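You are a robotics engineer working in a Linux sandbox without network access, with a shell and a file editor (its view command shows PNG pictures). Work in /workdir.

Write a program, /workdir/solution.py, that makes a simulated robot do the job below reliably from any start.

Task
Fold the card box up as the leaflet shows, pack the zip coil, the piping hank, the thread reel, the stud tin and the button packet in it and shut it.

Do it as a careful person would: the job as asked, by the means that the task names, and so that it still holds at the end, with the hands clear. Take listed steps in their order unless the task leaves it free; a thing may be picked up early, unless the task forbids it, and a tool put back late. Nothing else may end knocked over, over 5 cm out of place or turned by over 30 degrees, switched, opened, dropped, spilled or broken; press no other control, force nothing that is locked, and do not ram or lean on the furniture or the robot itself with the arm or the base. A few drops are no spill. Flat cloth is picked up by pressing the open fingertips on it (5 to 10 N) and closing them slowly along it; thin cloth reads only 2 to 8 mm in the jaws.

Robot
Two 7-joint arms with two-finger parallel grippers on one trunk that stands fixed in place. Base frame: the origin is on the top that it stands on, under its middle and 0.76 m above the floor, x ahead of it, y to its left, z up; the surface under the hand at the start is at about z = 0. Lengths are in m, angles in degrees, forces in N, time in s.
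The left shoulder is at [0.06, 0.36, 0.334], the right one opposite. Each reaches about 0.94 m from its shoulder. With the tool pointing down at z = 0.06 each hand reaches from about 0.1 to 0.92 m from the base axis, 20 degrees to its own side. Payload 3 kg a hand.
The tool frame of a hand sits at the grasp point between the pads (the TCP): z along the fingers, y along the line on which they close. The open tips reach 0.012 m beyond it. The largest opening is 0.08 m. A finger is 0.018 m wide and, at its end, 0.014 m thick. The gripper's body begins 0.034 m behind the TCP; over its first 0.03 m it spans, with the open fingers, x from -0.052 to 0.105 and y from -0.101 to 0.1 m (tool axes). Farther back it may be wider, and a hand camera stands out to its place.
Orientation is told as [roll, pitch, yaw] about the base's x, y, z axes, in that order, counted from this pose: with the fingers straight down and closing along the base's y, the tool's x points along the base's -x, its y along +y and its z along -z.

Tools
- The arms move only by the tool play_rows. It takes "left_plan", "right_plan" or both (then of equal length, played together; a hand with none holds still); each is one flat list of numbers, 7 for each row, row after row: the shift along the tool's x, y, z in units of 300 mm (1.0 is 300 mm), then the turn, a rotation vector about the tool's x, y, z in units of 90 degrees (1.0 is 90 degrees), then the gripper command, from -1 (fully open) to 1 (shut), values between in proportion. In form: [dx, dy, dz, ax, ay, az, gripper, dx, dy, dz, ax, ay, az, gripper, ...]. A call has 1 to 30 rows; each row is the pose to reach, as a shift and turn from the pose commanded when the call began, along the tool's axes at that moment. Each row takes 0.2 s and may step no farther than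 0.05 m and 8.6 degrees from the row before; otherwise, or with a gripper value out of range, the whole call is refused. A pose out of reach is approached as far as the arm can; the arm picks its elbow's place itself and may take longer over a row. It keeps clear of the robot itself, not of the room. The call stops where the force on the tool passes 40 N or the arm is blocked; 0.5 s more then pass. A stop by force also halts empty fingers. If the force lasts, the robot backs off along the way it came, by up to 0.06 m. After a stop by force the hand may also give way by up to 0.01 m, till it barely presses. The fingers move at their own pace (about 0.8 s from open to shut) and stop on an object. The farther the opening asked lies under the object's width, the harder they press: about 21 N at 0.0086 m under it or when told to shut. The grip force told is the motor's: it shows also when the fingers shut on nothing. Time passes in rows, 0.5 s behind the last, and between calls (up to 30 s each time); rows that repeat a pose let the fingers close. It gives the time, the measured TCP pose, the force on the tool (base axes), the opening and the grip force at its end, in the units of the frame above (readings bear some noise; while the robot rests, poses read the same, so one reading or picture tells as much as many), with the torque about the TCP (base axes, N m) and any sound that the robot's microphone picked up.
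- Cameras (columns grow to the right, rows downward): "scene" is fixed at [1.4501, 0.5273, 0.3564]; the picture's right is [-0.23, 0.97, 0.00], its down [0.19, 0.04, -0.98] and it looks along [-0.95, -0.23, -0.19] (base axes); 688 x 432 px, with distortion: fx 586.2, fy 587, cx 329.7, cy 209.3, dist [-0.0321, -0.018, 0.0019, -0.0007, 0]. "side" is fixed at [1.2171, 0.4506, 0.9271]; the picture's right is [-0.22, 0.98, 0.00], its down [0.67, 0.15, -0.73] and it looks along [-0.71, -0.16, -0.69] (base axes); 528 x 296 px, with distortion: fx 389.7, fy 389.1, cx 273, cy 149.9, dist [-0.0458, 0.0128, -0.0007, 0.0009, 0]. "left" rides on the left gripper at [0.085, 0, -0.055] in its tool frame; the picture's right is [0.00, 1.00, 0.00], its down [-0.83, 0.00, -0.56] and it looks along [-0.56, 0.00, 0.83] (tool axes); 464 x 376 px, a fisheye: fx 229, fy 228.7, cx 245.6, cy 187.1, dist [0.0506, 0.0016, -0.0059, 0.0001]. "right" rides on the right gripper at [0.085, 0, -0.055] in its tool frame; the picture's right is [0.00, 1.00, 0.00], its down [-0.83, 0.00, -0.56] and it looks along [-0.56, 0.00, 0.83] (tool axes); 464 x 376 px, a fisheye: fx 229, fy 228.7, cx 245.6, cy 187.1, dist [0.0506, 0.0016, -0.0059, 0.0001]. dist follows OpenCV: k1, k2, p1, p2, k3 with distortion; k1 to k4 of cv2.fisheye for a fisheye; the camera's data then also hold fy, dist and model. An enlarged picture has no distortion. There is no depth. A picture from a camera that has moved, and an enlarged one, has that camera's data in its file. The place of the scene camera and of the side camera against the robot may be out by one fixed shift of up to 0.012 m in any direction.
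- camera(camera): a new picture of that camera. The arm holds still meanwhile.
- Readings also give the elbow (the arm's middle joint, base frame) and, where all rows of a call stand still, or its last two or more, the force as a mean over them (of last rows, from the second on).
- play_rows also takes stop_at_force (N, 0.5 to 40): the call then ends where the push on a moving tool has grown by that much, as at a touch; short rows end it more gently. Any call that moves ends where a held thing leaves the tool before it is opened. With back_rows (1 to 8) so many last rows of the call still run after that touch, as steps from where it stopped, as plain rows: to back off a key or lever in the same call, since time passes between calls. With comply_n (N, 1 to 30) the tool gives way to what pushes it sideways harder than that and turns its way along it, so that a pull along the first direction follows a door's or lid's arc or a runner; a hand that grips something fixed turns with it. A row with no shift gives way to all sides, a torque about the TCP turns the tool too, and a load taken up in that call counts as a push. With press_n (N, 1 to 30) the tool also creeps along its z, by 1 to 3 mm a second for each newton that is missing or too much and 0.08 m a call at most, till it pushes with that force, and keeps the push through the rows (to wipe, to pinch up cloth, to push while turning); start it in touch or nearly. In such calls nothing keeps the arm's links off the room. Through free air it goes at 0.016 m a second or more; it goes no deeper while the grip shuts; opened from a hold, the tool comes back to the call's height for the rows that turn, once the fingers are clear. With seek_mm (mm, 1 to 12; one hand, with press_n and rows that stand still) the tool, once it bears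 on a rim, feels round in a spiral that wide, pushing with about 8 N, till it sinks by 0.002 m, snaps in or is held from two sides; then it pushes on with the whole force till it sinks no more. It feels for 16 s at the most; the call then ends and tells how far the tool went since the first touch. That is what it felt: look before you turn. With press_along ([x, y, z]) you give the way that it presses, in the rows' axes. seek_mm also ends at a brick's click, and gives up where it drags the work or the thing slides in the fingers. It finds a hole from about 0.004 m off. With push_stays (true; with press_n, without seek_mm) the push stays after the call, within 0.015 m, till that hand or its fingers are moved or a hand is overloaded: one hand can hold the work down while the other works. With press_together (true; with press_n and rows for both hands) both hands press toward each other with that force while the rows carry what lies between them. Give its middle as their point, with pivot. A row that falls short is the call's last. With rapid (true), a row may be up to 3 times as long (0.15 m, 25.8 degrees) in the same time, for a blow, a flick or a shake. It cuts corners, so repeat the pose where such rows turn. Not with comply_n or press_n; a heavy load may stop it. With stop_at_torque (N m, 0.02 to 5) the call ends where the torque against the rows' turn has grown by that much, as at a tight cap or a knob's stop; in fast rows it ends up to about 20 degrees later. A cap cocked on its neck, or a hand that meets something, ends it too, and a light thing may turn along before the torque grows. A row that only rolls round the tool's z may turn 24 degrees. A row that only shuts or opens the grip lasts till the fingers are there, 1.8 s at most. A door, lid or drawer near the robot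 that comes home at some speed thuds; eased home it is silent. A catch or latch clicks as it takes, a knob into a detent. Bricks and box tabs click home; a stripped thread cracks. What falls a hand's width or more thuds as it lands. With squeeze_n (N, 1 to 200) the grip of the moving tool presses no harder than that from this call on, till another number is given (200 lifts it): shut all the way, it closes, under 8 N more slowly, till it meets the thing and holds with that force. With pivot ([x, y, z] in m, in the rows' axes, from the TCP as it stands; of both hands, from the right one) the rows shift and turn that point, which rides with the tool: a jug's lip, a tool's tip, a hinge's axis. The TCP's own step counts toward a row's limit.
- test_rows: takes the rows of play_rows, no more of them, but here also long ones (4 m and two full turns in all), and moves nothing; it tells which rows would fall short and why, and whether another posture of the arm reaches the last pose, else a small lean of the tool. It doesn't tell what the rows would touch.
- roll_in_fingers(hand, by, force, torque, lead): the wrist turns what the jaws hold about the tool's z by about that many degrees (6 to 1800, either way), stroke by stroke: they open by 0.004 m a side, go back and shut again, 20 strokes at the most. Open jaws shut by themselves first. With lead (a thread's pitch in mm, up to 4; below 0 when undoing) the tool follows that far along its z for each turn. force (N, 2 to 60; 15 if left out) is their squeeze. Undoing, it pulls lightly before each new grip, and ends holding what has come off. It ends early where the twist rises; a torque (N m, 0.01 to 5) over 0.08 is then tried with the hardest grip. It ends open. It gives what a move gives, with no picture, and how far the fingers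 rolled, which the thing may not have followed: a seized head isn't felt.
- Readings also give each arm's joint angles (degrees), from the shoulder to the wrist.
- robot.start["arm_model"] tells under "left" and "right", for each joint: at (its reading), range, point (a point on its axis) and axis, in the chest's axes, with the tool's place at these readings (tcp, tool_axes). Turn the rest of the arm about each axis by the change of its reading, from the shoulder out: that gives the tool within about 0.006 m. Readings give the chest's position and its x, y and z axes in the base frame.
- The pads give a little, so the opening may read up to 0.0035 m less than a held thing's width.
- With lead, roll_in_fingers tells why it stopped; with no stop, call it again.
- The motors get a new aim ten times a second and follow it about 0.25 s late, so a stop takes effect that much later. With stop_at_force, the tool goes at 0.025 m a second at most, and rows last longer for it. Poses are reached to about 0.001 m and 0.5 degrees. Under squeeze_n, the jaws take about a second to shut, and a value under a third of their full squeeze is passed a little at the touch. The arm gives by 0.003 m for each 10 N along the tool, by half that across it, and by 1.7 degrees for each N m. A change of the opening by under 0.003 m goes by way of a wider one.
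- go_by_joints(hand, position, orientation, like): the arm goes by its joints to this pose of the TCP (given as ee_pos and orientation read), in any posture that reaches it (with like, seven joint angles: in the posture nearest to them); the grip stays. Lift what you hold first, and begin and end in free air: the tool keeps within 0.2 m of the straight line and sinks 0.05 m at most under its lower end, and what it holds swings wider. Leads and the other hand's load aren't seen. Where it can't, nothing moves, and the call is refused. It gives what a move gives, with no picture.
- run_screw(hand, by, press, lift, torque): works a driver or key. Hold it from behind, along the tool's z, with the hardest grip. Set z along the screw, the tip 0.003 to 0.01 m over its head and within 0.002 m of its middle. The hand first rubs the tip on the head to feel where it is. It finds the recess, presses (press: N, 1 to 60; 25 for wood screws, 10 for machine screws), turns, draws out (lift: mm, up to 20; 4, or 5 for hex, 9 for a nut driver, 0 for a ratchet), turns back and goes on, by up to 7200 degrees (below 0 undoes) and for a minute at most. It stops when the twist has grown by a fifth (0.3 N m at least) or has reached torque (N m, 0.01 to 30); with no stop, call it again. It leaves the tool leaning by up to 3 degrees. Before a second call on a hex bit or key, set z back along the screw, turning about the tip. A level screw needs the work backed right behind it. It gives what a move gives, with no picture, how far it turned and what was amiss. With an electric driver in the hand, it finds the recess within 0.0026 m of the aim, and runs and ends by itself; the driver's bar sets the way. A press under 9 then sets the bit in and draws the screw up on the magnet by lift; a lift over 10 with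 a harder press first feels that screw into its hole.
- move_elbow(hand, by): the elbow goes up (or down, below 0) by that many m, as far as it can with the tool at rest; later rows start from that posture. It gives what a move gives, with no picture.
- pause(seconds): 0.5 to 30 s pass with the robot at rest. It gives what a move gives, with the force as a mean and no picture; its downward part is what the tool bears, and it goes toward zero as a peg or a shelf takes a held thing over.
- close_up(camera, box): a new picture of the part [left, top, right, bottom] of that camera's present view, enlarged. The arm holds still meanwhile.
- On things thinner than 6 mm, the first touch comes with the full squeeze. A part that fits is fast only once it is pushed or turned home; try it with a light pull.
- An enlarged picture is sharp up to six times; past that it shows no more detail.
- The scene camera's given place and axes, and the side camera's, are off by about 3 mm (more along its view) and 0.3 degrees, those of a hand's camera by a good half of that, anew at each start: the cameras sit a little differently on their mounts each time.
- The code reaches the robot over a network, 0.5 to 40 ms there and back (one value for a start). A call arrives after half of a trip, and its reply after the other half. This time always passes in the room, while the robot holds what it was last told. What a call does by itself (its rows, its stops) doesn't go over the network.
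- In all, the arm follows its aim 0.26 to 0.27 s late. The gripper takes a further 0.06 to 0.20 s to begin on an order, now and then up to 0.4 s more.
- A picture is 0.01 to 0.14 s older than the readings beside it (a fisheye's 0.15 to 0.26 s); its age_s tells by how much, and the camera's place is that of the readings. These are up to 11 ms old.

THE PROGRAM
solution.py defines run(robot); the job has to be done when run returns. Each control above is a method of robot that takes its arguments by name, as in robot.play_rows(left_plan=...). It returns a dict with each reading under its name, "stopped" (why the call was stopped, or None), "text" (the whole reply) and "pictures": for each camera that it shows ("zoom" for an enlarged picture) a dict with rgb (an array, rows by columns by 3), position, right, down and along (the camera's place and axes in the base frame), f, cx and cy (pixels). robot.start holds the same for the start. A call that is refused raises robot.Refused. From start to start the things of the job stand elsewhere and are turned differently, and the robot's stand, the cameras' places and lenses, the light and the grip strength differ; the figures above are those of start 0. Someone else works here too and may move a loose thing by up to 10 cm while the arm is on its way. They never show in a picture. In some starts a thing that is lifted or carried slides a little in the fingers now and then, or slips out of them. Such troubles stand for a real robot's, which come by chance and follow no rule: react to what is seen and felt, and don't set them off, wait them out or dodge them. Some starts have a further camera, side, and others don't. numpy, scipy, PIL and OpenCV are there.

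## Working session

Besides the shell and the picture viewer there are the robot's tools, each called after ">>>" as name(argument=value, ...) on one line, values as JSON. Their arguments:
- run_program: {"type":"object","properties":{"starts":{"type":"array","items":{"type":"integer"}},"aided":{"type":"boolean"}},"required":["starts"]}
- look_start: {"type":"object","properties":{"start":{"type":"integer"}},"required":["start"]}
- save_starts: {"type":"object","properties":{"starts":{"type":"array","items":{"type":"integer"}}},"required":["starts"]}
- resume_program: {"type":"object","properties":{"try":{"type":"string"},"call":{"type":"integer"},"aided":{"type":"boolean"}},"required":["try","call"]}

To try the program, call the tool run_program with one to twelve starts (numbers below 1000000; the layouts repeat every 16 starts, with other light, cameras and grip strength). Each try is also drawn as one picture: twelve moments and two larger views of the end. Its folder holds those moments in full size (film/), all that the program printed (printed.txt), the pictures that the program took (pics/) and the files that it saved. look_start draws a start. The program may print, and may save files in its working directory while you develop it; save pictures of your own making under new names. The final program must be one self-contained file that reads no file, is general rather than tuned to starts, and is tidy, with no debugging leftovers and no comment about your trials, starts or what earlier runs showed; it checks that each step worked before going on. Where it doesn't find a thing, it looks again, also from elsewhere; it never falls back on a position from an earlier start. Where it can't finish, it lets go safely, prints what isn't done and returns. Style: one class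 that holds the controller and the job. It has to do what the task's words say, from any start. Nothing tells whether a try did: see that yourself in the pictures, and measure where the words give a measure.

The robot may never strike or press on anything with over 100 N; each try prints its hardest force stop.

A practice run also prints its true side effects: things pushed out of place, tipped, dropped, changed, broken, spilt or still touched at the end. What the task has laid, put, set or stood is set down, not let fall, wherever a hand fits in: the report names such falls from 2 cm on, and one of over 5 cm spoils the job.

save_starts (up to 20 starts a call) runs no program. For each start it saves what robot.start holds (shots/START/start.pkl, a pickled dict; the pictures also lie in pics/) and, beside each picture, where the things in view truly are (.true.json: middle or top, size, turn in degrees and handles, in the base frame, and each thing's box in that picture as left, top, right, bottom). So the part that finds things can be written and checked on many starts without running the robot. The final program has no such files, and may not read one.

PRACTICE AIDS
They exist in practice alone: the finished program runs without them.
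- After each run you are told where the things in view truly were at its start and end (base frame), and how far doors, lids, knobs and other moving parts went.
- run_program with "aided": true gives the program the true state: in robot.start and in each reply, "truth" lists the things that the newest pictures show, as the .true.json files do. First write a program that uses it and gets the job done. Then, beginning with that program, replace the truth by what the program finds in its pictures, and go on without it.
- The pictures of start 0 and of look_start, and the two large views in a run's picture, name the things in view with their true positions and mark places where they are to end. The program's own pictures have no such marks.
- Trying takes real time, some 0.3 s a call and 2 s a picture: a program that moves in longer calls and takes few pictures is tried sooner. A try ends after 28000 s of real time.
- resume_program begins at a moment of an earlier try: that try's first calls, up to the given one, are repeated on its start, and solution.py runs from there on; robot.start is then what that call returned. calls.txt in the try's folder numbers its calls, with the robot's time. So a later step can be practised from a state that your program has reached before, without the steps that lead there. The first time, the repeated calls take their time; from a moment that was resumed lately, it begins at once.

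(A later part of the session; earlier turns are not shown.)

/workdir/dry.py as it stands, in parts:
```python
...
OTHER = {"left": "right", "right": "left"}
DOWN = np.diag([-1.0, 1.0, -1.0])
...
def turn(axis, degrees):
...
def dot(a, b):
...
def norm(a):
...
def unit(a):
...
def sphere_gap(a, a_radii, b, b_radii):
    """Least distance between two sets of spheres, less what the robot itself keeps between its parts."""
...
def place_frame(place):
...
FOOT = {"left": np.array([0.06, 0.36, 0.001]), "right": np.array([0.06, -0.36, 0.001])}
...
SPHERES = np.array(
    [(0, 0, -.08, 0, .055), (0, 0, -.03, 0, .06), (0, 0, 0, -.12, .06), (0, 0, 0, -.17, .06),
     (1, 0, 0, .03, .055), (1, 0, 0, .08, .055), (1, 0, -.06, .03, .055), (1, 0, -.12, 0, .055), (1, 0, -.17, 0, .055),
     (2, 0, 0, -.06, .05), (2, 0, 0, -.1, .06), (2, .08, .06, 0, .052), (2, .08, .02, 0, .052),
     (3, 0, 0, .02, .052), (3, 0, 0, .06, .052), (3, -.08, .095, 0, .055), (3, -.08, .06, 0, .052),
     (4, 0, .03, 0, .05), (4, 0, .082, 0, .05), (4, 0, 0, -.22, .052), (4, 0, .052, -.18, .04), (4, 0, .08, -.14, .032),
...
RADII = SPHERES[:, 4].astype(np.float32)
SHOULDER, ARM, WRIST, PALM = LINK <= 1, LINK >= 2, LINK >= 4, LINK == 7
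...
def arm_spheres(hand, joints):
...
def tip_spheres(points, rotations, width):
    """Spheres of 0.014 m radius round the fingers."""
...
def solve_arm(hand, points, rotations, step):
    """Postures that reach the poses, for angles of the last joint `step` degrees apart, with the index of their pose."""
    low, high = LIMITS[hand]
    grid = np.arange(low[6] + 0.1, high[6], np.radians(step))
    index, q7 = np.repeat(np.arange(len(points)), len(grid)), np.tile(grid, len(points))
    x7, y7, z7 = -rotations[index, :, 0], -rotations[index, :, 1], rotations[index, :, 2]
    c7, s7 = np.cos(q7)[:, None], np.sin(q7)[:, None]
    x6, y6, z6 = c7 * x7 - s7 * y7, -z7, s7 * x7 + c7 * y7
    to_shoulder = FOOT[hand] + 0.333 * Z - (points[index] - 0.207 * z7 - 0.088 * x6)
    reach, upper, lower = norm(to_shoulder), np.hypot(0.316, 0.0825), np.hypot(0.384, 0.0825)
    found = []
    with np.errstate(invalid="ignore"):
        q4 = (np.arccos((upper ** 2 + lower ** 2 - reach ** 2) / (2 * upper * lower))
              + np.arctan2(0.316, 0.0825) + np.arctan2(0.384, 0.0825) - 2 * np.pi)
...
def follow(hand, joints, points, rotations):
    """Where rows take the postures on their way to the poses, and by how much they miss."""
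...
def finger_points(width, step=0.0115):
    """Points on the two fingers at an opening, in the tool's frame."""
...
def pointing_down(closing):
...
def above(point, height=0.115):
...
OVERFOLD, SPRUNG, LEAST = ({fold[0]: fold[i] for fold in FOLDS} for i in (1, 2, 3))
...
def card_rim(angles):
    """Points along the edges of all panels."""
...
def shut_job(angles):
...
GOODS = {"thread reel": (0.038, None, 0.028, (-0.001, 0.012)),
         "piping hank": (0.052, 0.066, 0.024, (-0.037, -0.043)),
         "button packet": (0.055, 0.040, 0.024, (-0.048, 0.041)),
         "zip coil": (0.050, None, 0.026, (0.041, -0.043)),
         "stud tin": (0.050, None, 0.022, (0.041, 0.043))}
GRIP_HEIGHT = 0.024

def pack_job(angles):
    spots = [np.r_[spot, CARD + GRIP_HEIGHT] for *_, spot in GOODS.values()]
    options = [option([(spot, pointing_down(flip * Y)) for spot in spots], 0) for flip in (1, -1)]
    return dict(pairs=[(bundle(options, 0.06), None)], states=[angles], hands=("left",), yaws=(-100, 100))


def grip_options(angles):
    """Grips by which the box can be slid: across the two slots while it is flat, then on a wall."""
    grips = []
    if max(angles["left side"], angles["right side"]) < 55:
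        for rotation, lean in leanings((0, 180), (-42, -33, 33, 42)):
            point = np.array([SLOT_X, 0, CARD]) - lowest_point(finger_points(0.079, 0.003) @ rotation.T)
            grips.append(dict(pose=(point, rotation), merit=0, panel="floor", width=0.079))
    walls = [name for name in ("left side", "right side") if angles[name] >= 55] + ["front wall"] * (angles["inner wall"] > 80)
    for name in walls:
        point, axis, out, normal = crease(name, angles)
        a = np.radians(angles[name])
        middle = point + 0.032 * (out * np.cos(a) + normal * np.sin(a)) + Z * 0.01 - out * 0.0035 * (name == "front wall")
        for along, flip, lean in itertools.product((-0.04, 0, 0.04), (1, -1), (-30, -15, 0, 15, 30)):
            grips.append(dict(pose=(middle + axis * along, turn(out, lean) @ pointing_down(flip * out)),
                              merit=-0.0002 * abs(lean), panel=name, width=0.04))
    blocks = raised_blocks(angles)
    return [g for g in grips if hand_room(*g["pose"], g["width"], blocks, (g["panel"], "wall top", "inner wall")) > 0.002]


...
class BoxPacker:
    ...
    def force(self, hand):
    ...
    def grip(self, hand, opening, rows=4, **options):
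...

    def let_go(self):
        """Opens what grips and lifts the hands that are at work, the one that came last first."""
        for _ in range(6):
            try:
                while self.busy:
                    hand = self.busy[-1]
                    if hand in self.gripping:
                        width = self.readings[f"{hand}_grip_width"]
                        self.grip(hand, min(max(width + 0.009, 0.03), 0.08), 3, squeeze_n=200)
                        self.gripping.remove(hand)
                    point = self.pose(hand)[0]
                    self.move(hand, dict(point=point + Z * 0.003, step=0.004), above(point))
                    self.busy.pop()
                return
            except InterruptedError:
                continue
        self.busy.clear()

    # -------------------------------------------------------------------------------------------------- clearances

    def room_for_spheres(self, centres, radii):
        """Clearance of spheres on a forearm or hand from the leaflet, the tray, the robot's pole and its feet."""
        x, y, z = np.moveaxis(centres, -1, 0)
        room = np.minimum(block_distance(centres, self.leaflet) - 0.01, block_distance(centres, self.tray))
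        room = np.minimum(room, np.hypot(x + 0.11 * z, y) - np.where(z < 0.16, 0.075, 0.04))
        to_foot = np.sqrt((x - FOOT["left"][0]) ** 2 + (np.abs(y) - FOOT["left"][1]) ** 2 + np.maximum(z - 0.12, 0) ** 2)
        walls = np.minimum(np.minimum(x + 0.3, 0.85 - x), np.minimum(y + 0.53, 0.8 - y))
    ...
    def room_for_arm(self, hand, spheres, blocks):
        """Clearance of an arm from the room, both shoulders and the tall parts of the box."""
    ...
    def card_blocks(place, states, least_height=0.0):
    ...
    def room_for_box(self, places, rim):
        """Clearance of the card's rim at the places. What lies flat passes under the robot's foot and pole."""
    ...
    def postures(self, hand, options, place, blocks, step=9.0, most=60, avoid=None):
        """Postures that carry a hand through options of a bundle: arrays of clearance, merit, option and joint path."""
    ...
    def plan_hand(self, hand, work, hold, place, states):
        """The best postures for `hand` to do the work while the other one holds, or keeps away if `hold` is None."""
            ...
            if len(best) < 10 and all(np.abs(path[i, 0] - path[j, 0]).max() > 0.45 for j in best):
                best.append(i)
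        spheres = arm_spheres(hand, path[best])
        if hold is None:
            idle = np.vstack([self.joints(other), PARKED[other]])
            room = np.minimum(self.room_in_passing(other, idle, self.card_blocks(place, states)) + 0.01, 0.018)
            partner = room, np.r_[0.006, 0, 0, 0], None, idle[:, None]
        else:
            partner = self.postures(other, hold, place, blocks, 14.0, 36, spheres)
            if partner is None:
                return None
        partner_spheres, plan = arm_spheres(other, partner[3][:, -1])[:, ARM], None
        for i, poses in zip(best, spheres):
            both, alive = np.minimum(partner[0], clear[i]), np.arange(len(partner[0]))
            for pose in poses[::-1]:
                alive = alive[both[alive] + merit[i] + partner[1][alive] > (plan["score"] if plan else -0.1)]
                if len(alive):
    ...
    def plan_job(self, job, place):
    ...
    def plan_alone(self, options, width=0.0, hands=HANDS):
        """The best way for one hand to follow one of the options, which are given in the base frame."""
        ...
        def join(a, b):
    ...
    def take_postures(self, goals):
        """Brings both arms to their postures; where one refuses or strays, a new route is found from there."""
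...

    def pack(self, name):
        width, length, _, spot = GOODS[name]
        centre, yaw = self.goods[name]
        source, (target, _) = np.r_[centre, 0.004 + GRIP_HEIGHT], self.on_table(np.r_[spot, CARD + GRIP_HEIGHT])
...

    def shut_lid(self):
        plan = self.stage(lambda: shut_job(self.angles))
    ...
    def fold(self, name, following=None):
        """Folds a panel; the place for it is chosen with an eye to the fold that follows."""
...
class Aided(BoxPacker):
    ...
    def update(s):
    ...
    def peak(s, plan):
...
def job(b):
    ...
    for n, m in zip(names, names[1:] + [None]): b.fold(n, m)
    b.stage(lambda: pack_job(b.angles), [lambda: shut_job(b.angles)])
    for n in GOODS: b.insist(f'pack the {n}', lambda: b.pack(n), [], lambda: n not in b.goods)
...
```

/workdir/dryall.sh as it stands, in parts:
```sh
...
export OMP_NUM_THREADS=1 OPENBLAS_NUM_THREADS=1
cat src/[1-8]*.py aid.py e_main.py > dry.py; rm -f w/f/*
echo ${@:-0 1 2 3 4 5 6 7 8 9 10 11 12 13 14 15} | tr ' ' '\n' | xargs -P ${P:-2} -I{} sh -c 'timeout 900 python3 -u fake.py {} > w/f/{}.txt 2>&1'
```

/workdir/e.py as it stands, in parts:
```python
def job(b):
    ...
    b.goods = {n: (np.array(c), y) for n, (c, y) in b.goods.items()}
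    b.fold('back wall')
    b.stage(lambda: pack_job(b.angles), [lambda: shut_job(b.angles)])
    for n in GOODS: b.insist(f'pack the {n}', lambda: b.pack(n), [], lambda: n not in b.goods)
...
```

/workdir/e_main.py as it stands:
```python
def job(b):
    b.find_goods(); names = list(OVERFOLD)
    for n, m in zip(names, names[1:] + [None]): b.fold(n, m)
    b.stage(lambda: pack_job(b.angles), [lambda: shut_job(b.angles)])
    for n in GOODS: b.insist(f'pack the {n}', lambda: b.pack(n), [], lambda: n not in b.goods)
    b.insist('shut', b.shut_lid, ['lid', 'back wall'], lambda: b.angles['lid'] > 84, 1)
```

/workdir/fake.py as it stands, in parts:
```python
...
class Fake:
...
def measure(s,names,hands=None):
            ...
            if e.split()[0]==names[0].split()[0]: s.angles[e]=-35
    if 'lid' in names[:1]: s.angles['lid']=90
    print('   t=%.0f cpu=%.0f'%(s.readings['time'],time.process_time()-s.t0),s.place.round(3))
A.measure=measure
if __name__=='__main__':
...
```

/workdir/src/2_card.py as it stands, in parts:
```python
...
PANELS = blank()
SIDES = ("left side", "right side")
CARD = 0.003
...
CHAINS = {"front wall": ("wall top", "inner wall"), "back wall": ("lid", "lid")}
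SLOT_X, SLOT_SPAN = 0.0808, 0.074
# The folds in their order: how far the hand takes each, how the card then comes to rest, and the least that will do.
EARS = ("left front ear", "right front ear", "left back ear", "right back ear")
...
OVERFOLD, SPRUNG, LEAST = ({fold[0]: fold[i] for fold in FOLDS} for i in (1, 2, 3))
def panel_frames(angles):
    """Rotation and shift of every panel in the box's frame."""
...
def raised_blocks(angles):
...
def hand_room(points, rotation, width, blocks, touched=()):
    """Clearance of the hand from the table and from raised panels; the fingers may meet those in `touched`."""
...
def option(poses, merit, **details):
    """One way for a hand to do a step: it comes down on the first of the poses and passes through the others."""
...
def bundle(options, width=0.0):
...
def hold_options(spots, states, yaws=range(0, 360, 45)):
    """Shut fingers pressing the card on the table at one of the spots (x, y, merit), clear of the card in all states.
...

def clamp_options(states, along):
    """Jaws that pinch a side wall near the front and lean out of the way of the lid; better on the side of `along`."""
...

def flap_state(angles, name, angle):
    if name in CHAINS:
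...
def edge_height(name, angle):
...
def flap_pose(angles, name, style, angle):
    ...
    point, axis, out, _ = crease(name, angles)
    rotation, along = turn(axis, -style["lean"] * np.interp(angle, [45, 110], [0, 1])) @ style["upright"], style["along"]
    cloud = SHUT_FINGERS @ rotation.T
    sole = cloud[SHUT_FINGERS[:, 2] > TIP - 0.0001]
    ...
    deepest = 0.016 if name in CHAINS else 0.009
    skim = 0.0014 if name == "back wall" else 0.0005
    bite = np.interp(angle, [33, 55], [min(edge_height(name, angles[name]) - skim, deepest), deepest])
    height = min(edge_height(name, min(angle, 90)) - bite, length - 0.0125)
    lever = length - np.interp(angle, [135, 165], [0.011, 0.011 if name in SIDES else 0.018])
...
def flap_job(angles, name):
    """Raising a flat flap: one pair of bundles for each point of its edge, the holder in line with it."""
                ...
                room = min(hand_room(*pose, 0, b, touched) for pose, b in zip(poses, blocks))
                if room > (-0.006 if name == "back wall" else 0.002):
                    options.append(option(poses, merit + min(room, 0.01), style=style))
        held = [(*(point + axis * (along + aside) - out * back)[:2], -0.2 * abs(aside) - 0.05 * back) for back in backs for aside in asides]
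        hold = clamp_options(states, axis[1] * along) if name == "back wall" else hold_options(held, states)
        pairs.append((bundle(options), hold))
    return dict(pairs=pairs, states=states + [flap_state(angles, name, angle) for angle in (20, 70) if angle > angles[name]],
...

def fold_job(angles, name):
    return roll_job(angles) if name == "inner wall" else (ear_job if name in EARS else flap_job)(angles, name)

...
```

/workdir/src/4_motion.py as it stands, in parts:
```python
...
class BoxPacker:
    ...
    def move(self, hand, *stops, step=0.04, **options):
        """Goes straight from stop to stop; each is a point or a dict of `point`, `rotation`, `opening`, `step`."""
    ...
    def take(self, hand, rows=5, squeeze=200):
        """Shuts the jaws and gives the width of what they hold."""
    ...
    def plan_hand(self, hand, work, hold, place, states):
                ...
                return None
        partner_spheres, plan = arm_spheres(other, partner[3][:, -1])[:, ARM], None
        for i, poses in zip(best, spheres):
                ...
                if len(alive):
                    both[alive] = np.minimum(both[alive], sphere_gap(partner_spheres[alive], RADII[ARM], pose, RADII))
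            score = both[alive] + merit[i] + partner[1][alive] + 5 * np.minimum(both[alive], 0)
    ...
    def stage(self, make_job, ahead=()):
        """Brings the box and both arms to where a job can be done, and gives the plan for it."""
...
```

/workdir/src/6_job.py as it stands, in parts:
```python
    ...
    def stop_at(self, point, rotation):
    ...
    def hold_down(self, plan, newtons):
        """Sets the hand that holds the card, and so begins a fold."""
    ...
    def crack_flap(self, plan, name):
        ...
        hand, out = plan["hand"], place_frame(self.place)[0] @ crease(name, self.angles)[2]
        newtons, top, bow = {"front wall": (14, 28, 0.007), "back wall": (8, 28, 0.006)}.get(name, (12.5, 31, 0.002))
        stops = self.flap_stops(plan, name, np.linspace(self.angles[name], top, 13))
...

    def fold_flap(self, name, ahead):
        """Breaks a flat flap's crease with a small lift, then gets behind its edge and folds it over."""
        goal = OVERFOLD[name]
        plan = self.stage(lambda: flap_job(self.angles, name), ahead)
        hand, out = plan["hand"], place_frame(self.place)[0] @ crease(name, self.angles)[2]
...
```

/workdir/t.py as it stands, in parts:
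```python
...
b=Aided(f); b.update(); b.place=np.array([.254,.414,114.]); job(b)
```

```bash
cd /workdir; cp -r src old/src_ctx7 2>/dev/null || (mkdir -p old && cp -r src old/src_ctx7); python3 - <<'E'
import re
p='src/4_motion.py'; s=open(p).read()
s=s.replace('partner_spheres, plan = arm_spheres(other, partner[3][:, -1])[:, ARM], None','partner_spheres, plan = arm_spheres(other, partner[3][:, -1]), None')
s=s.replace('sphere_gap(partner_spheres[alive], RADII[ARM], pose, RADII))','sphere_gap(partner_spheres[alive], RADII, pose, RADII))')
open(p,'w').write(s)
p='src/2_card.py'; s=open(p).read()
a=s.index('def clamp_options'); b=s.index('def flap_state')
s=s[:a]+'''def clamp_options(states, spots):
    """Jaws that pinch a side wall at one of the spots (x, y, merit) and lean out of the way of the lid."""
    options, blocks = [], [raised_blocks(state) for state in states]
    for (x, y, merit), flip, lean in itertools.product(spots, (1, -1), (0, 15, 30, 42, 54)):
        pose = np.array([x, y, 0.043]), turn(Y, lean) @ pointing_down(flip * Y)
        room = min(hand_room(*pose, 0.01, b, (SIDES[y > 0],)) for b in blocks)
        if room > 0.003:
            options.append(option([pose], merit + min(room, 0.01), pinch=True))
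    return bundle(options, 0.03)


'''+s[b:]
s=s.replace('''    rotation, along = turn(axis, -style["lean"] * np.interp(angle, [45, 110], [0, 1])) @ style["upright"], style["along"]
''','''    lean = style["lean"] * np.interp(angle, [45, 110], [0.5 * (name == "back wall"), 1])
    rotation, along = turn(axis, -lean) @ style["upright"], style["along"]
''')
s=s.replace('''    skim = 0.0014 if name == "back wall" else 0.0005
    bite = np.interp(angle, [33, 55], [min(edge_height(name, angles[name]) - skim, deepest), deepest])
''','''    bite = np.interp(angle, [33, 55], [min(edge_height(name, angles[name]) - 0.0005, deepest), deepest])
''')
s=s.replace('if room > (-0.006 if name == "back wall" else 0.002):','if room > 0.002:')
s=s.replace('''        hold = clamp_options(states, axis[1] * along) if name == "back wall" else hold_options(held, states)
''','''        clamped = [(x, y, -0.05 * abs(axis[1] * along - y)) for x in (0.02, 0.045) for y in (-0.1015, 0.1015)]
        hold = clamp_options(states, clamped) if name == "back wall" else hold_options(held, states)
''')
s=s.replace('''def fold_job(angles, name):
    return''','''def lift_pose(angles, wing, style, angle):
    """The pose of the hand that lifts the lid by a wing, which may turn in its jaws."""
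    rotation, shift = panel_frames({**flap_state(angles, "back wall", angle), wing: 90})[wing]
    lean = np.interp(angle, [0, LIFT], style["leans"])
    return shift + rotation @ (PANELS[wing][1] + 0.042 * PANELS[wing][2] + 0.015 * X), turn(Y, lean) @ pointing_down(style["flip"] * Y)


def lift_job(angles):
    """Breaking the back wall's crease; the holder stands on the side of the wing that is lifted."""
    keys = (angles["back wall"], LIFT / 2, LIFT)
    states = [flap_state(angles, "back wall", key) for key in keys]
    pairs = []
    for wing, y in (("left wing", -0.1015), ("right wing", 0.1015)):
        options = []
        for flip, leans in itertools.product((1, -1), itertools.product((-35, -15, 0), (8, 20))):
            style = dict(flip=flip, leans=leans)
            poses = [lift_pose(angles, wing, style, key) for key in keys]
            if min(hand_room(*pose, CARD, raised_blocks(state), (wing,)) for pose, state in zip(poses, states)) > 0.002:
                options.append(option(poses, 0.0001 * (leans[1] - leans[0]), style=style, wing=wing))
        pairs.append((bundle(options, 0.04), clamp_options(states, [(x, y, -0.1 * x) for x in (-0.04, -0.015, 0.01)])))
    return dict(pairs=pairs, states=states)


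def fold_job(angles, name):
    if name == "back wall" and angles[name] < 8:
        return lift_job(angles)
    return''')
s=s.replace('SLOT_X, SLOT_SPAN = 0.0808, 0.074','SLOT_X, SLOT_SPAN = 0.0808, 0.074\nLIFT = 52')
open(p,'w').write(s)
p='src/6_job.py'; s=open(p).read()
s=s.replace('''        newtons, top, bow = {"front wall": (14, 28, 0.007), "back wall": (8, 28, 0.006)}.get(name, (12.5, 31, 0.002))''','''        newtons, top, bow = (14, 28, 0.007) if name == "front wall" else (12.5, 31, 0.002)''')
s=s.replace('''    def fold_flap(self, name, ahead):
        """Breaks a flat flap's crease with a small lift, then gets behind its edge and folds it over."""
        goal = OVERFOLD[name]
''','''    def lift_lid(self):
        """Breaks the back wall's crease by lifting the lid by one of its wings."""
        plan = self.stage(lambda: lift_job(self.angles), [lambda: flap_job({**self.angles, "back wall": 15}, "back wall")])
        hand = plan["hand"]
        self.hold_down(plan, 22)
        angles = np.r_[np.linspace(self.angles["back wall"], LIFT, 21), np.linspace(LIFT, 18, 9)]
        stops = [self.stop_at(*lift_pose(self.angles, plan["work"]["wing"], plan["work"]["style"], angle)) for angle in angles]
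        self.move(hand, dict(stops[0], point=above(stops[0]["point"]), opening=0.04), stops[0], step=0.025, squeeze_n=200)
        if self.take(hand, squeeze=12) > 0.001:
            self.move(hand, *stops[1:21])
            self.peak(plan)
            self.move(hand, *stops[21:])

    def fold_flap(self, name, ahead):
        """Breaks a flat flap's crease with a small lift, then gets behind its edge and folds it over."""
        if name == "back wall" and self.angles[name] < 8:
            return self.lift_lid()
        goal = OVERFOLD[name]
''')
open(p,'w').write(s)
E
cat t.py
```

```text
import json,time
from dry import *
from fake import Fake
f=Fake(4); l=[r for r in json.load(open('runs/055_start4/log.json')) if r.get('time',0)<647][-1]; f.start.update(l); f.st.update(l)
b=Aided(f); b.update(); b.place=np.array([.254,.414,114.]); job(b)
```

```bash
cd /workdir; export OMP_NUM_THREADS=1 OPENBLAS_NUM_THREADS=1; python3 - <<'E'
p='src/4_motion.py'; s=open(p).read()
a=s.index('    def let_go'); b=s.index('    # -------------------------------------------------------------------------------------------------- clearances')
s=s[:a]+'''    def let_go(self):
        """Opens what grips and lifts the hands that are at work, the one that came last first."""
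        while self.busy:
            hand = self.busy.pop()
            for aside in (0, 0, 0.02, 0.04):
                with contextlib.suppress(InterruptedError):
                    if hand in self.gripping:
                        width = self.readings[f"{hand}_grip_width"]
                        self.grip(hand, min(max(width + 0.009, 0.03), 0.08), 3, squeeze_n=200)
                        self.gripping.remove(hand)
                    point = self.pose(hand)[0]
                    point += aside * unit((point - FOOT[OTHER[hand]]) * [1, 1, 0])
                    self.move(hand, dict(point=point + Z * 0.003, step=0.004), above(point))
                    break

'''+s[b:]
open(p,'w').write(s)
p='fake.py'; s=open(p).read()
s=s.replace("    if 'lid' in names[:1]: s.angles['lid']=90\n","    if 'lid' in names[:1]: s.angles['lid']=90\n    if names[:1]==['back wall'] and s.angles['back wall']<8: s.angles['back wall']=15\n")
open(p,'w').write(s)
E
cat src/[1-8]*.py aid.py e.py > dry.py; time python3 t.py
```

```text
fold the back wall
  slide [  0.254   0.414 114.   ] -> [  0.345   0.22  -96.   ] room 0.003 cpu=7
   at [  0.36   0.1  -30.  ]
   at [  0.345   0.22  -96.   ]
  left works, clear 0.017 [  0. -35.   0.] hold [0.01  0.102 0.043] [  0. -15. 180.]
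   t=59 cpu=8 [  0.345   0.22  -96.   ]
fold the back wall
  left works, clear 0.018 [  0.  16. 180.] hold [0.02  0.102 0.043] [  0. -30. 180.]
   t=94 cpu=10 [  0.345   0.22  -96.   ]
  slide [  0.345   0.22  -96.   ] -> [  0.36   0.1  -96.  ] room 0.021 cpu=13
   at [  0.36   0.1  -96.  ]
  left works, clear 0.018 [0. 0. 0.]
pack the thread reel
   t=117 cpu=14 [  0.36   0.1  -96.  ]
pack the thread reel
   t=117 cpu=14 [  0.36   0.1  -96.  ]
pack the thread reel
   t=117 cpu=14 [  0.36   0.1  -96.  ]
pack the thread reel
   t=117 cpu=14 [  0.36   0.1  -96.  ]Traceback (most recent call last):
  File "/workdir/t.py", line 5, in <module>
    b=Aided(f); b.update(); b.place=np.array([.254,.414,114.]); job(b)
                                                                ~~~^^^
  File "/workdir/dry.py", line 1302, in job
    for n in GOODS: b.insist(f'pack the {n}', lambda: b.pack(n), [], lambda: n not in b.goods)
                    ~~~~~~~~^^^^^^^^^^^^^^^^^^^^^^^^^^^^^^^^^^^^^^^^^^^^^^^^^^^^^^^^^^^^^^^^^^
  File "/workdir/dry.py", line 1238, in insist
    raise RuntimeError(f"it didn't manage to {task}")
RuntimeError: it didn't manage to pack the thread reel

real	0m14.751s
user	0m13.201s
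sys	0m1.411s
```

```bash
cd /workdir; export OMP_NUM_THREADS=1 OPENBLAS_NUM_THREADS=1; cat > scan3.py <<'E'
import sys,time
from dry import *
from fake import Fake
f=Fake(int(sys.argv[1])); b=Aided(f); b.update()
A=dict(b.angles); 
for n in list(SPRUNG)[:-1]: A.update(SPRUNG[n])
b.angles=A
jobs={'lift':lift_job(A),'sweep':flap_job({**A,'back wall':15},'back wall'),'shut':shut_job({**A,**SPRUNG['back wall']})}
rim=card_rim(A)
for yaw in range(-180,180,30):
    out=[]
    for y in (.16,.22,.28,.34,.40):
        row=''
        for x in (.2,.25,.3,.35,.4):
            p=np.array([x,y,yaw]); 
            if b.room_for_box(p,rim)<.003: row+=' ...'; continue
            row+=' '
            for n,j in jobs.items():
                pl=b.plan_job(j,p); row+='-' if pl is None else (pl['hand'][0].upper() if pl['clear']>.01 else pl['hand'][0])
        out.append(row)
    print('%4d'%yaw,' |'.join(out),flush=True)
E
(python3 scan3.py 4 > w/s4.txt &  python3 scan3.py 11 > w/s11.txt; wait); cat w/s4.txt; echo; cat w/s11.txt
```

```text
-180  ... ... ... ... ... | ... ... ... ... ... | ... ... ... ... ... | ... ... ... ... ... | ... ... ... ... ...
-150  ... ... ... ... ... | ... ... ... ... ... | ... ... ... ... ... | ... ... ... ... ... | ... ... ... ... ...
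-120  llR ... ... ... ... | -LR lL- ... ... ... | ... lL- lL- ... ... | ... ... ... ... ... | ... ... ... ... ...
 -90  ... -lr LLR lLR ... | ... lL- LL- LLl ... | ... -L- LL- lLL ... | ... ... ... ... ... | ... ... ... ... ...
 -60  ... ... ... ... ... | ... ... ... --- ... | ... ... ... lL- ... | ... ... ... ... ... | ... ... ... ... ...
 -30  ... ... ... ... ... | ... ... ... ... ... | ... ... ... ... ... | ... ... ... ... ... | ... ... ... ... ...
   0  --- --- --r --R --R | ... ... ... ... ... | ... ... ... ... ... | ... ... ... ... ... | ... ... ... ... ...
  30  ... ... ... ... ... | ... ... --r --- ... | ... ... --r --R ... | ... ... ... ... ... | ... ... ... ... ...
  60  ... ... ... ... ... | ... ... ... ... ... | ... --- ... ... ... | ... ... -rr ... ... | ... ... Rr- --- ...
  90  ... ... ... ... ... | ... ... ... ... ... | ... ... ... r-R ... | ... r-- --R rrR ... | ... --- --- rRl ...
 120  ... ... ... ... ... | ... ... ... ... ... | ... ... -RR ... ... | ... ... ... ... ... | ... --- ... ... ...
 150  ... ... ... ... ... | ... ... ... ... ... | ... ... ... ... ... | ... ... ... ... ... | ... ... ... ... ...

-180  ... ... ... ... ... | ... ... ... ... ... | ... -l- ... ... ... | ... ll- ... ... ... | ... --- -L- ... ...
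-150  ... ... ... ... ... | ... ... ... ... ... | ... ... l-- ... ... | ... ... LL- LL- LL- | ... LL- LL- LL- LL-
-120  ... ... ... ... ... | ... ... ... ... ... | ... Ll- LL- LLL LLL | ... ... LL- LLl LLL | ... ... LL- LLl LL-
 -90  ... ... ... ... ... | ... --- L-- L-l L-L | ... -L- LL- LLL LLL | ... -L- LL- LLl LLL | ... LL- LL- LLL -LL
 -60  ... ... ... ... ... | ... ... ... ... ... | ... ... ... lL- LL- | ... ... lL- LL- -Ll | ... --- -l- -L- -LL
 -30  ... ... ... ... ... | ... ... ... ... ... | ... ... ... ... ... | ... ... ... ... ... | ... ... ... --- -L-
   0  ... ... ... ... ... | ... ... ... ... ... | ... ... ... ... ... | ... ... ... ... ... | ... ... ... ... ...
  30  ... ... ... ... ... | ... ... ... ... ... | ... ... ... ... ... | ... ... ... ... ... | ... ... ... ... ...
  60  ... ... ... ... ... | ... ... ... ... ... | ... ... ... ... ... | ... ... ... ... ... | ... ... ... ... ...
  90  ... ... ... ... ... | ... ... ... ... ... | ... ... ... ... ... | ... ... ... ... ... | ... ... ... ... ...
 120  ... ... ... ... ... | ... ... ... ... ... | ... ... ... ... ... | ... ... ... ... ... | ... ... ... ... ...
 150  ... ... ... ... ... | ... ... ... ... ... | ... ... ... ... ... | ... ... ... ... ... | ... ... -R- ... ...
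```

```bash
cd /workdir; export OMP_NUM_THREADS=1 OPENBLAS_NUM_THREADS=1; python3 - <<'E'
p='src/2_card.py'; s=open(p).read()
a=s.index('def pack_job'); b=s.index('def grip_options')
s=s[:a]+'''def pack_job(angles, names):
    """Setting things down in the box; only the left hand reaches all of the tray."""
    options, blocks = [], raised_blocks(angles)
    for flip, lean in itertools.product((1, -1), (0, 10)):
        rotation = turn(Y, lean) @ pointing_down(flip * Y)
        poses = [(np.r_[GOODS[name][3], CARD + GRIP_HEIGHT], rotation) for name in names]
        if lean == 0 and all(hand_room(point + Z * rise, rotation, 0.06, blocks) > 0.002 for point, _ in poses for rise in (0, 0.045, 0.09)):
            options.append(option(poses, 0))
    return dict(pairs=[(bundle(options, 0.06), None)], states=[angles], hands=("left",))


'''.replace('for flip, lean in itertools.product((1, -1), (0, 10)):\n        rotation = turn(Y, lean) @ pointing_down(flip * Y)','for flip in (1, -1):\n        rotation = pointing_down(flip * Y)').replace('lean == 0 and ','')+s[b:]
open(p,'w').write(s)
p='src/6_job.py'; s=open(p).read()
a=s.index('    def pack(self'); b=s.index('    def shut_lid')
s=s[:a]+'''    def pick_options(self, name):
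        """Ways to take a thing from the tray whose fingers keep clear of the other things."""
        (centre, yaw), options = self.goods[name], []
        point = np.r_[centre, 0.004 + GRIP_HEIGHT]
        for start in (yaw, yaw + 180) if GOODS[name][1] else range(0, 360, 15):
            rotation = turn(Z, start) @ DOWN
            fingers = point + finger_points(GOODS[name][0] + 0.02) @ rotation.T
            room = min([norm(fingers[:, :2] - c).min() - np.hypot(GOODS[n][0], GOODS[n][1] or 0) / 2
                        for n, (c, _) in self.goods.items() if n != name] + [0.01])
            options.append(option([(point, rotation)], room))
        return options

    def pack(self, name):
        hand, width = "left", GOODS[name][0]
        tray, self.tray = self.tray, (*self.tray[:3], self.tray[3] * [1, 1, 0])
        plan, self.tray = self.plan_alone(self.pick_options(name), 0.08, (hand,)), tray
        if plan is None or not self.take_postures(plan["postures"]):
            return
        stops = [self.stop_at(*pose) for pose in plan["work"]["poses"]]
        self.busy.append(hand)
        self.move(hand, dict(stops[0], opening=width + 0.02), dict(stops[1], step=0.02), squeeze_n=200)
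        print('   grip', self.take(hand, squeeze=14), self.force(hand))
        self.move(hand, stops[0], step=0.025)
        plan = self.plan_job(pack_job(self.angles, [name]), self.place)
        if plan is None or not self.take_postures(plan["postures"]):
            return
        stops = [self.stop_at(*pose) for pose in plan["work"]["poses"]]
        print('   carried', self.readings[f"{hand}_grip_width"], self.force(hand))
        self.move(hand, stops[0], stops[1]["point"] + Z * 0.01, dict(stops[1], step=0.004), step=0.02)
        print('   set', self.readings[f"{hand}_grip_width"], self.force(hand))
        del self.goods[name]

'''+s[b:]
open(p,'w').write(s)
p='e.py'; s=open(p).read()
s=s.replace("pack_job(b.angles)","pack_job(b.angles, GOODS)").replace("    b.fold('back wall')\n","""    fp = b.find_place; b.find_place = lambda job, *a: fp(dict(job, yaws=(50, 999)), *a)
    b.fold('back wall')
""")
open(p,'w').write(s)
p='e_main.py'; s=open(p).read()
s=s.replace("pack_job(b.angles)","pack_job(b.angles, GOODS)")
open(p,'w').write(s)
E
cat src/[1-8]*.py aid.py e.py > dry.py; time python3 t.py
```

```text
fold the back wall
  slide [  0.254   0.414 114.   ] -> [ 0.345  0.34  84.   ] room 0.021 cpu=11
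   at [ 0.345  0.34  84.   ]
  right works, clear 0.008 [  0. -15.   0.] hold [ 0.01  -0.102  0.043] [  0. -30. 180.]
   t=34 cpu=12 [ 0.345  0.34  84.   ]
fold the back wall
  slide [ 0.345  0.34  84.   ] -> [ 0.33   0.415 78.   ] room 0.027 cpu=22
   at [ 0.33   0.415 78.   ]
  right works, clear 0.011 [  0.  16. 180.] hold [ 0.02  -0.102  0.043] [  0. -30. 180.]
   t=84 cpu=25 [ 0.33   0.415 78.   ]
  slide [ 0.33   0.415 78.   ] -> [3.45e-01 1.15e-01 1.80e+02] room 0.014 cpu=28
   at [  0.318   0.196 151.125]
   at [3.45e-01 1.15e-01 1.80e+02]
  left works, clear 0.018 [  0.   0. 180.]
pack the thread reel
   grip 0.003 [0.7 1.3 0.1]
   carried 0.003 [0.7 1.3 0.1]
   set 0.003 [0.7 1.3 0.1]
   t=150 cpu=29 [3.45e-01 1.15e-01 1.80e+02]
pack the piping hank
   grip 0.003 [0.7 1.3 0.1]
   carried 0.003 [0.7 1.3 0.1]
   set 0.003 [0.7 1.3 0.1]
   t=180 cpu=29 [3.45e-01 1.15e-01 1.80e+02]
pack the button packet
   t=180 cpu=29 [3.45e-01 1.15e-01 1.80e+02]
pack the button packet
   t=180 cpu=29 [3.45e-01 1.15e-01 1.80e+02]
pack the button packet
   t=180 cpu=29 [3.45e-01 1.15e-01 1.80e+02]
pack the button packet
   t=180 cpu=29 [3.45e-01 1.15e-01 1.80e+02]Traceback (most recent call last):
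  File "/workdir/t.py", line 5, in <module>
    b=Aided(f); b.update(); b.place=np.array([.254,.414,114.]); job(b)
                                                                ~~~^^^
  File "/workdir/dry.py", line 1312, in job
    for n in GOODS: b.insist(f'pack the {n}', lambda: b.pack(n), [], lambda: n not in b.goods)
                    ~~~~~~~~^^^^^^^^^^^^^^^^^^^^^^^^^^^^^^^^^^^^^^^^^^^^^^^^^^^^^^^^^^^^^^^^^^
  File "/workdir/dry.py", line 1247, in insist
    raise RuntimeError(f"it didn't manage to {task}")
RuntimeError: it didn't manage to pack the button packet

real	0m29.721s
user	0m27.495s
sys	0m2.179s
```

```bash
cd /workdir; export OMP_NUM_THREADS=1 OPENBLAS_NUM_THREADS=1; sed -i 's/states=\[angles\], hands=("left",))/states=[angles], hands=("left",), yaws=(-125, 125))/' src/2_card.py; sed -i 's/yaws=(50, 999)/yaws=(50, 125)/' e.py; cat src/[1-8]*.py aid.py e.py > dry.py; time python3 t.py
```

```text
fold the back wall
  slide [  0.254   0.414 114.   ] -> [ 0.345  0.355 96.   ] room 0.021 cpu=12
   at [ 0.345  0.355 96.   ]
  right works, clear 0.004 [  0. -15.   0.] hold [ 0.01  -0.102  0.043] [  0. -30. 180.]
   t=44 cpu=13 [ 0.345  0.355 96.   ]
fold the back wall
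  right works, clear 0.007 [ 0. -7.  0.] hold [ 0.02  -0.102  0.043] [  0. -30. 180.]
   t=78 cpu=16 [ 0.345  0.355 96.   ]
  slide [ 0.345  0.355 96.   ] -> [ 0.375  0.19  90.   ] room 0.010 cpu=19
   at [ 0.375  0.19  90.   ]
  left works, clear 0.013 [  0.   0. 180.]
pack the thread reel
   grip 0.003 [0.7 1.3 0.1]
   carried 0.003 [0.7 1.3 0.1]
   set 0.003 [0.7 1.3 0.1]
   t=121 cpu=20 [ 0.375  0.19  90.   ]
pack the piping hank
   grip 0.003 [0.7 1.3 0.1]
   carried 0.003 [0.7 1.3 0.1]
   set 0.003 [0.7 1.3 0.1]
   t=135 cpu=20 [ 0.375  0.19  90.   ]
pack the button packet
   grip 0.003 [0.7 1.3 0.1]
   carried 0.003 [0.7 1.3 0.1]
   set 0.003 [0.7 1.3 0.1]
   t=148 cpu=20 [ 0.375  0.19  90.   ]
pack the zip coil
   grip 0.003 [0.7 1.3 0.1]
   t=157 cpu=20 [ 0.375  0.19  90.   ]
pack the zip coil
   grip 0.003 [0.7 1.3 0.1]
   t=165 cpu=21 [ 0.375  0.19  90.   ]
pack the zip coil
   grip 0.003 [0.7 1.3 0.1]
   t=173 cpu=21 [ 0.375  0.19  90.   ]
pack the zip coil
   grip 0.003 [0.7 1.3 0.1]
   t=182 cpu=21 [ 0.375  0.19  90.   ]Traceback (most recent call last):
  File "/workdir/t.py", line 5, in <module>
    b=Aided(f); b.update(); b.place=np.array([.254,.414,114.]); job(b)
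                                                                ~~~^^^
  File "/workdir/dry.py", line 1312, in job
    for n in GOODS: b.insist(f'pack the {n}', lambda: b.pack(n), [], lambda: n not in b.goods)
                    ~~~~~~~~^^^^^^^^^^^^^^^^^^^^^^^^^^^^^^^^^^^^^^^^^^^^^^^^^^^^^^^^^^^^^^^^^^
  File "/workdir/dry.py", line 1247, in insist
    raise RuntimeError(f"it didn't manage to {task}")
RuntimeError: it didn't manage to pack the zip coil

real	0m21.438s
user	0m19.846s
sys	0m1.574s
```

```bash
cd /workdir; export OMP_NUM_THREADS=1 OPENBLAS_NUM_THREADS=1; cat > t2.py <<'E'
from dry import *
from fake import Fake
f=Fake(4); b=Aided(f); b.update(); A=dict(b.angles)
for n in SPRUNG: A.update(SPRUNG[n])
b.angles=A; b.place=np.array([.375,.19,90])
for n in GOODS:
    j=pack_job(A,[n]); print(n,len(j['pairs'][0][0]['options'])); p=b.plan_job(j,b.place); print(p and p['clear'])
    for flip in (1,-1): print([ (k,hand_room(np.r_[GOODS[n][3],.027],pointing_down(flip*Y),.06,{k:v}).round(4)) for k,v in raised_blocks(A).items() if hand_room(np.r_[GOODS[n][3],.027],pointing_down(flip*Y),.06,{k:v})<.005])
E
python3 t2.py
```

```text
thread reel 2
0.018
[]
[]
piping hank 2
0.018
[('left side', np.float64(0.0033))]
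[('left side', np.float64(0.0033))]
button packet 1
0.018
[('lid', np.float64(0.0008))]
[]
zip coil 2
None
[('left side', np.float64(0.0033))]
[('left side', np.float64(0.0033))]
stud tin 2
None
[('right side', np.float64(0.0033))]
[('right side', np.float64(0.0033))]
```

```bash
cd /workdir; export OMP_NUM_THREADS=1 OPENBLAS_NUM_THREADS=1; cat >> t2.py <<'E'
j=pack_job(A,['zip coil']); w=j['pairs'][0][0]
r=b.postures('left',w,b.place,b.card_blocks(b.place,[A],.075)); print(r and (r[0].max(),len(r[0])))
p=b.plan_hand('left',w,None,b.place,[A]); print(p and p['clear'])
print(b.tray, b.leaflet[1])
fr,o=place_frame(b.place); pts=o+w['points']@fr.T; R=fr@w['rotations']
print(pts[0], b.room_for_spheres(tip_spheres(pts,R,.06),.012))
E
python3 t2.py | tail -8
```

```text
None
None
(array([[-0.9961947 ,  0.08715574,  0.        ],
       [-0.08715574, -0.9961947 ,  0.        ],
       [ 0.        ,  0.        ,  1.        ]]), array([0.571, 0.274, 0.   ]), array([-0.08 , -0.135, -0.05 ]), array([0.08 , 0.135, 0.033])) [ 0.4044302  -0.04943913  0.        ]
[[0.418 0.231 0.115]
 [0.418 0.231 0.027]] [[0.07936898 0.0241501 ]
 [0.07936898 0.0241501 ]]
```

```bash
cd /workdir; export OMP_NUM_THREADS=1 OPENBLAS_NUM_THREADS=1; cat >> t2.py <<'E'
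palm = pts[..., None, :] + SPHERES[PALM, 1:4] @ np.swapaxes(R, -1, -2); print(b.room_for_spheres(palm,RADII[PALM]))
q,i=solve_arm('left',pts[:,0],R[:,0],9); print(np.degrees(q).round(),i)
q2,m=follow('left',q,pts[i,1],R[i,1]); print(m.round(4)); print(b.room_for_arm('left',arm_spheres('left',q),[]).round(3),b.room_for_arm('left',arm_spheres('left',q2),[]).round(3))
E
python3 t2.py | tail -40
```

```text
thread reel 2
0.018
[]
[]
piping hank 2
0.018
[('left side', np.float64(0.0033))]
[('left side', np.float64(0.0033))]
button packet 1
0.018
[('lid', np.float64(0.0008))]
[]
zip coil 2
None
[('left side', np.float64(0.0033))]
[('left side', np.float64(0.0033))]
stud tin 2
None
[('right side', np.float64(0.0033))]
[('right side', np.float64(0.0033))]
None
None
(array([[-0.9961947 ,  0.08715574,  0.        ],
       [-0.08715574, -0.9961947 ,  0.        ],
       [ 0.        ,  0.        ,  1.        ]]), array([0.571, 0.274, 0.   ]), array([-0.08 , -0.135, -0.05 ]), array([0.08 , 0.135, 0.033])) [ 0.4044302  -0.04943913  0.        ]
[[0.418 0.231 0.115]
 [0.418 0.231 0.027]] [[0.07936898 0.0241501 ]
 [0.07936898 0.0241501 ]]
[[0.109 0.021]
 [0.109 0.021]]
[[ -85.   -2.   67. -160.    5.  159. -113.]
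 [  54.   -3.  -76. -160.   -8.  159. -104.]
 [ -85.   -2.   67. -160.    5.  159.   67.]
 [  54.   -3.  -76. -160.   -8.  159.   76.]] [0 0 1 1]
[0.0663 0.199  0.0663 0.199 ]
[0.095 0.095 0.095 0.095] [0.021 0.049 0.021 0.049]
```

```bash
cd /workdir; export OMP_NUM_THREADS=1 OPENBLAS_NUM_THREADS=1; python3 - <<'E'
p='src/1_arm.py'; s=open(p).read()
s=s.replace('''    grid = np.arange(low[6] + 0.1, high[6], np.radians(step))
    index, q7 = np.repeat(np.arange(len(points)), len(grid)), np.tile(grid, len(points))
''','''    grid, inwards = np.arange(low[6], high[6], np.radians(step)), FOOT[hand] + 0.333 * Z - points + 0.207 * rotations[..., 2]
    in_plane = np.arctan2(-dot(rotations[..., 1], inwards), dot(rotations[..., 0], inwards))
    index, q7 = np.repeat(np.arange(len(points)), len(grid)), (grid + (in_plane[:, None] - low[6]) % np.radians(step)).ravel()
''')
open(p,'w').write(s)
p='src/4_motion.py'; s=open(p).read()
s=s.replace('blocks, 14.0, 36, spheres)','blocks, 15.0, 36, spheres)')
open(p,'w').write(s)
E
cat src/[1-8]*.py aid.py e.py > dry.py; python3 t2.py | sed -n '10,13p;24,40p'; time python3 t.py
```

```text
0.018
[('lid', np.float64(0.0008))]
[]
zip coil 2
       [-0.08715574, -0.9961947 ,  0.        ],
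       [ 0.        ,  0.        ,  1.        ]]), array([0.571, 0.274, 0.   ]), array([-0.08 , -0.135, -0.05 ]), array([0.08 , 0.135, 0.033])) [ 0.4044302  -0.04943913  0.        ]
[[0.418 0.231 0.115]
 [0.418 0.231 0.027]] [[0.07936898 0.0241501 ]
 [0.07936898 0.0241501 ]]
[[0.109 0.021]
 [0.109 0.021]]
[[ -20.   -1.    0. -160.    0.  159. -110.]
 [ -20.   -1.    0. -160.    0.  159.   70.]] [0 1]
[0. 0.]
[0.094 0.094] [0.021 0.021]
fold the back wall
  slide [  0.254   0.414 114.   ] -> [  0.27   0.28 120.  ] room 0.009 cpu=8
   at [  0.27   0.28 120.  ]
  right works, clear 0.006 [  0. -15.   0.] hold [ 0.01  -0.102  0.043] [  0. -30. 180.]
FAKE out of reach left [0.01481241] [[  54.   13.  -20. -163.  105.  207.  -12.]]
   t=34 cpu=8 [  0.27   0.28 120.  ]
fold the back wall
  right works, clear 0.016 [  0.  16. 180.] hold [ 0.02  -0.102  0.043] [  0. -30. 180.]
FAKE out of reach left [0.02285388] [[  69.   15.  -33. -162.  113.  204.  -17.]]
   t=71 cpu=10 [  0.27   0.28 120.  ]
  slide [  0.27   0.28 120.  ] -> [ 0.375  0.19  90.   ] room 0.010 cpu=13
   at [ 0.375  0.19  90.   ]
  left works, clear 0.012 [  0.   0. 180.]
pack the thread reel
   grip 0.003 [0.7 1.3 0.1]
   carried 0.003 [0.7 1.3 0.1]
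   set 0.003 [0.7 1.3 0.1]
   t=108 cpu=13 [ 0.375  0.19  90.   ]
pack the piping hank
   grip 0.003 [0.7 1.3 0.1]
   carried 0.003 [0.7 1.3 0.1]
   set 0.003 [0.7 1.3 0.1]
   t=122 cpu=13 [ 0.375  0.19  90.   ]
pack the button packet
   grip 0.003 [0.7 1.3 0.1]
   carried 0.003 [0.7 1.3 0.1]
   set 0.003 [0.7 1.3 0.1]
   t=135 cpu=13 [ 0.375  0.19  90.   ]
pack the zip coil
   grip 0.003 [0.7 1.3 0.1]
   carried 0.003 [0.7 1.3 0.1]
   set 0.003 [0.7 1.3 0.1]
   t=148 cpu=13 [ 0.375  0.19  90.   ]
pack the stud tin
   grip 0.003 [0.7 1.3 0.1]
   t=157 cpu=13 [ 0.375  0.19  90.   ]
pack the stud tin
   grip 0.003 [0.7 1.3 0.1]
   t=165 cpu=14 [ 0.375  0.19  90.   ]
pack the stud tin
   grip 0.003 [0.7 1.3 0.1]
   t=173 cpu=14 [ 0.375  0.19  90.   ]
pack the stud tin
   grip 0.003 [0.7 1.3 0.1]
   t=181 cpu=14 [ 0.375  0.19  90.   ]Traceback (most recent call last):
  File "/workdir/t.py", line 5, in <module>
    b=Aided(f); b.update(); b.place=np.array([.254,.414,114.]); job(b)
                                                                ~~~^^^
  File "/workdir/dry.py", line 1313, in job
    for n in GOODS: b.insist(f'pack the {n}', lambda: b.pack(n), [], lambda: n not in b.goods)
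                    ~~~~~~~~^^^^^^^^^^^^^^^^^^^^^^^^^^^^^^^^^^^^^^^^^^^^^^^^^^^^^^^^^^^^^^^^^^
  File "/workdir/dry.py", line 1248, in insist
    raise RuntimeError(f"it didn't manage to {task}")
RuntimeError: it didn't manage to pack the stud tin

real	0m14.203s
user	0m13.117s
sys	0m1.080s
```

```bash
cd /workdir; export OMP_NUM_THREADS=1 OPENBLAS_NUM_THREADS=1; sed -i "s/'zip coil'\]); w=/'stud tin']); w=/" t2.py; python3 t2.py | tail -32 | grep -v "^\[(" 
```

```text
None
None
(array([[-0.9961947 ,  0.08715574,  0.        ],
       [-0.08715574, -0.9961947 ,  0.        ],
       [ 0.        ,  0.        ,  1.        ]]), array([0.571, 0.274, 0.   ]), array([-0.08 , -0.135, -0.05 ]), array([0.08 , 0.135, 0.033])) [ 0.4044302  -0.04943913  0.        ]
[[0.332 0.231 0.115]
 [0.332 0.231 0.027]] [[0.1383122  0.10782254]
 [0.1383122  0.10782254]]
[[0.10327925 0.06936378]
 [0.10327925 0.06936378]]
[[ -25.  -12.   -0. -174.   -0.  162. -115.]
 [ -10.  -13.  -20. -174.  -14.  161. -106.]
 [   6.  -14.  -40. -173.  -27.  159.  -97.]
 [  19.  -18.  -57. -172.  -40.  156.  -88.]
 [  30.  -25.  -71. -170.  -54.  150.  -79.]
 [ -81.  -25.   71. -170.   54.  150.  209.]
 [ -81.  -25.   71. -170.   54.  150.   29.]
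 [ -70.  -18.   57. -172.   40.  156.   38.]
 [ -57.  -14.   40. -173.   27.  159.   47.]
 [ -41.  -13.   20. -174.   14.  161.   56.]
 [ -25.  -12.   -0. -174.    0.  162.   65.]
 [ -10.  -13.  -20. -174.  -14.  161.   74.]
 [   6.  -14.  -40. -173.  -27.  159.   83.]
 [  19.  -18.  -57. -172.  -40.  156.   92.]
 [  30.  -25.  -71. -170.  -54.  150.  101.]] [0 0 0 0 0 0 1 1 1 1 1 1 1 1 1]
[0.     0.0002 0.0117 0.0146 0.1191 0.1008 0.1008 0.0168 0.0142 0.0002
 0.     0.0002 0.0117 0.0146 0.1191]
[0.059 0.06  0.06  0.043 0.038 0.003 0.003 0.037 0.06  0.06  0.059 0.06
 0.06  0.043 0.038] [0.069 0.069 0.069 0.069 0.069 0.069 0.069 0.069 0.069 0.069 0.069 0.069
 0.069 0.069 0.069]
```

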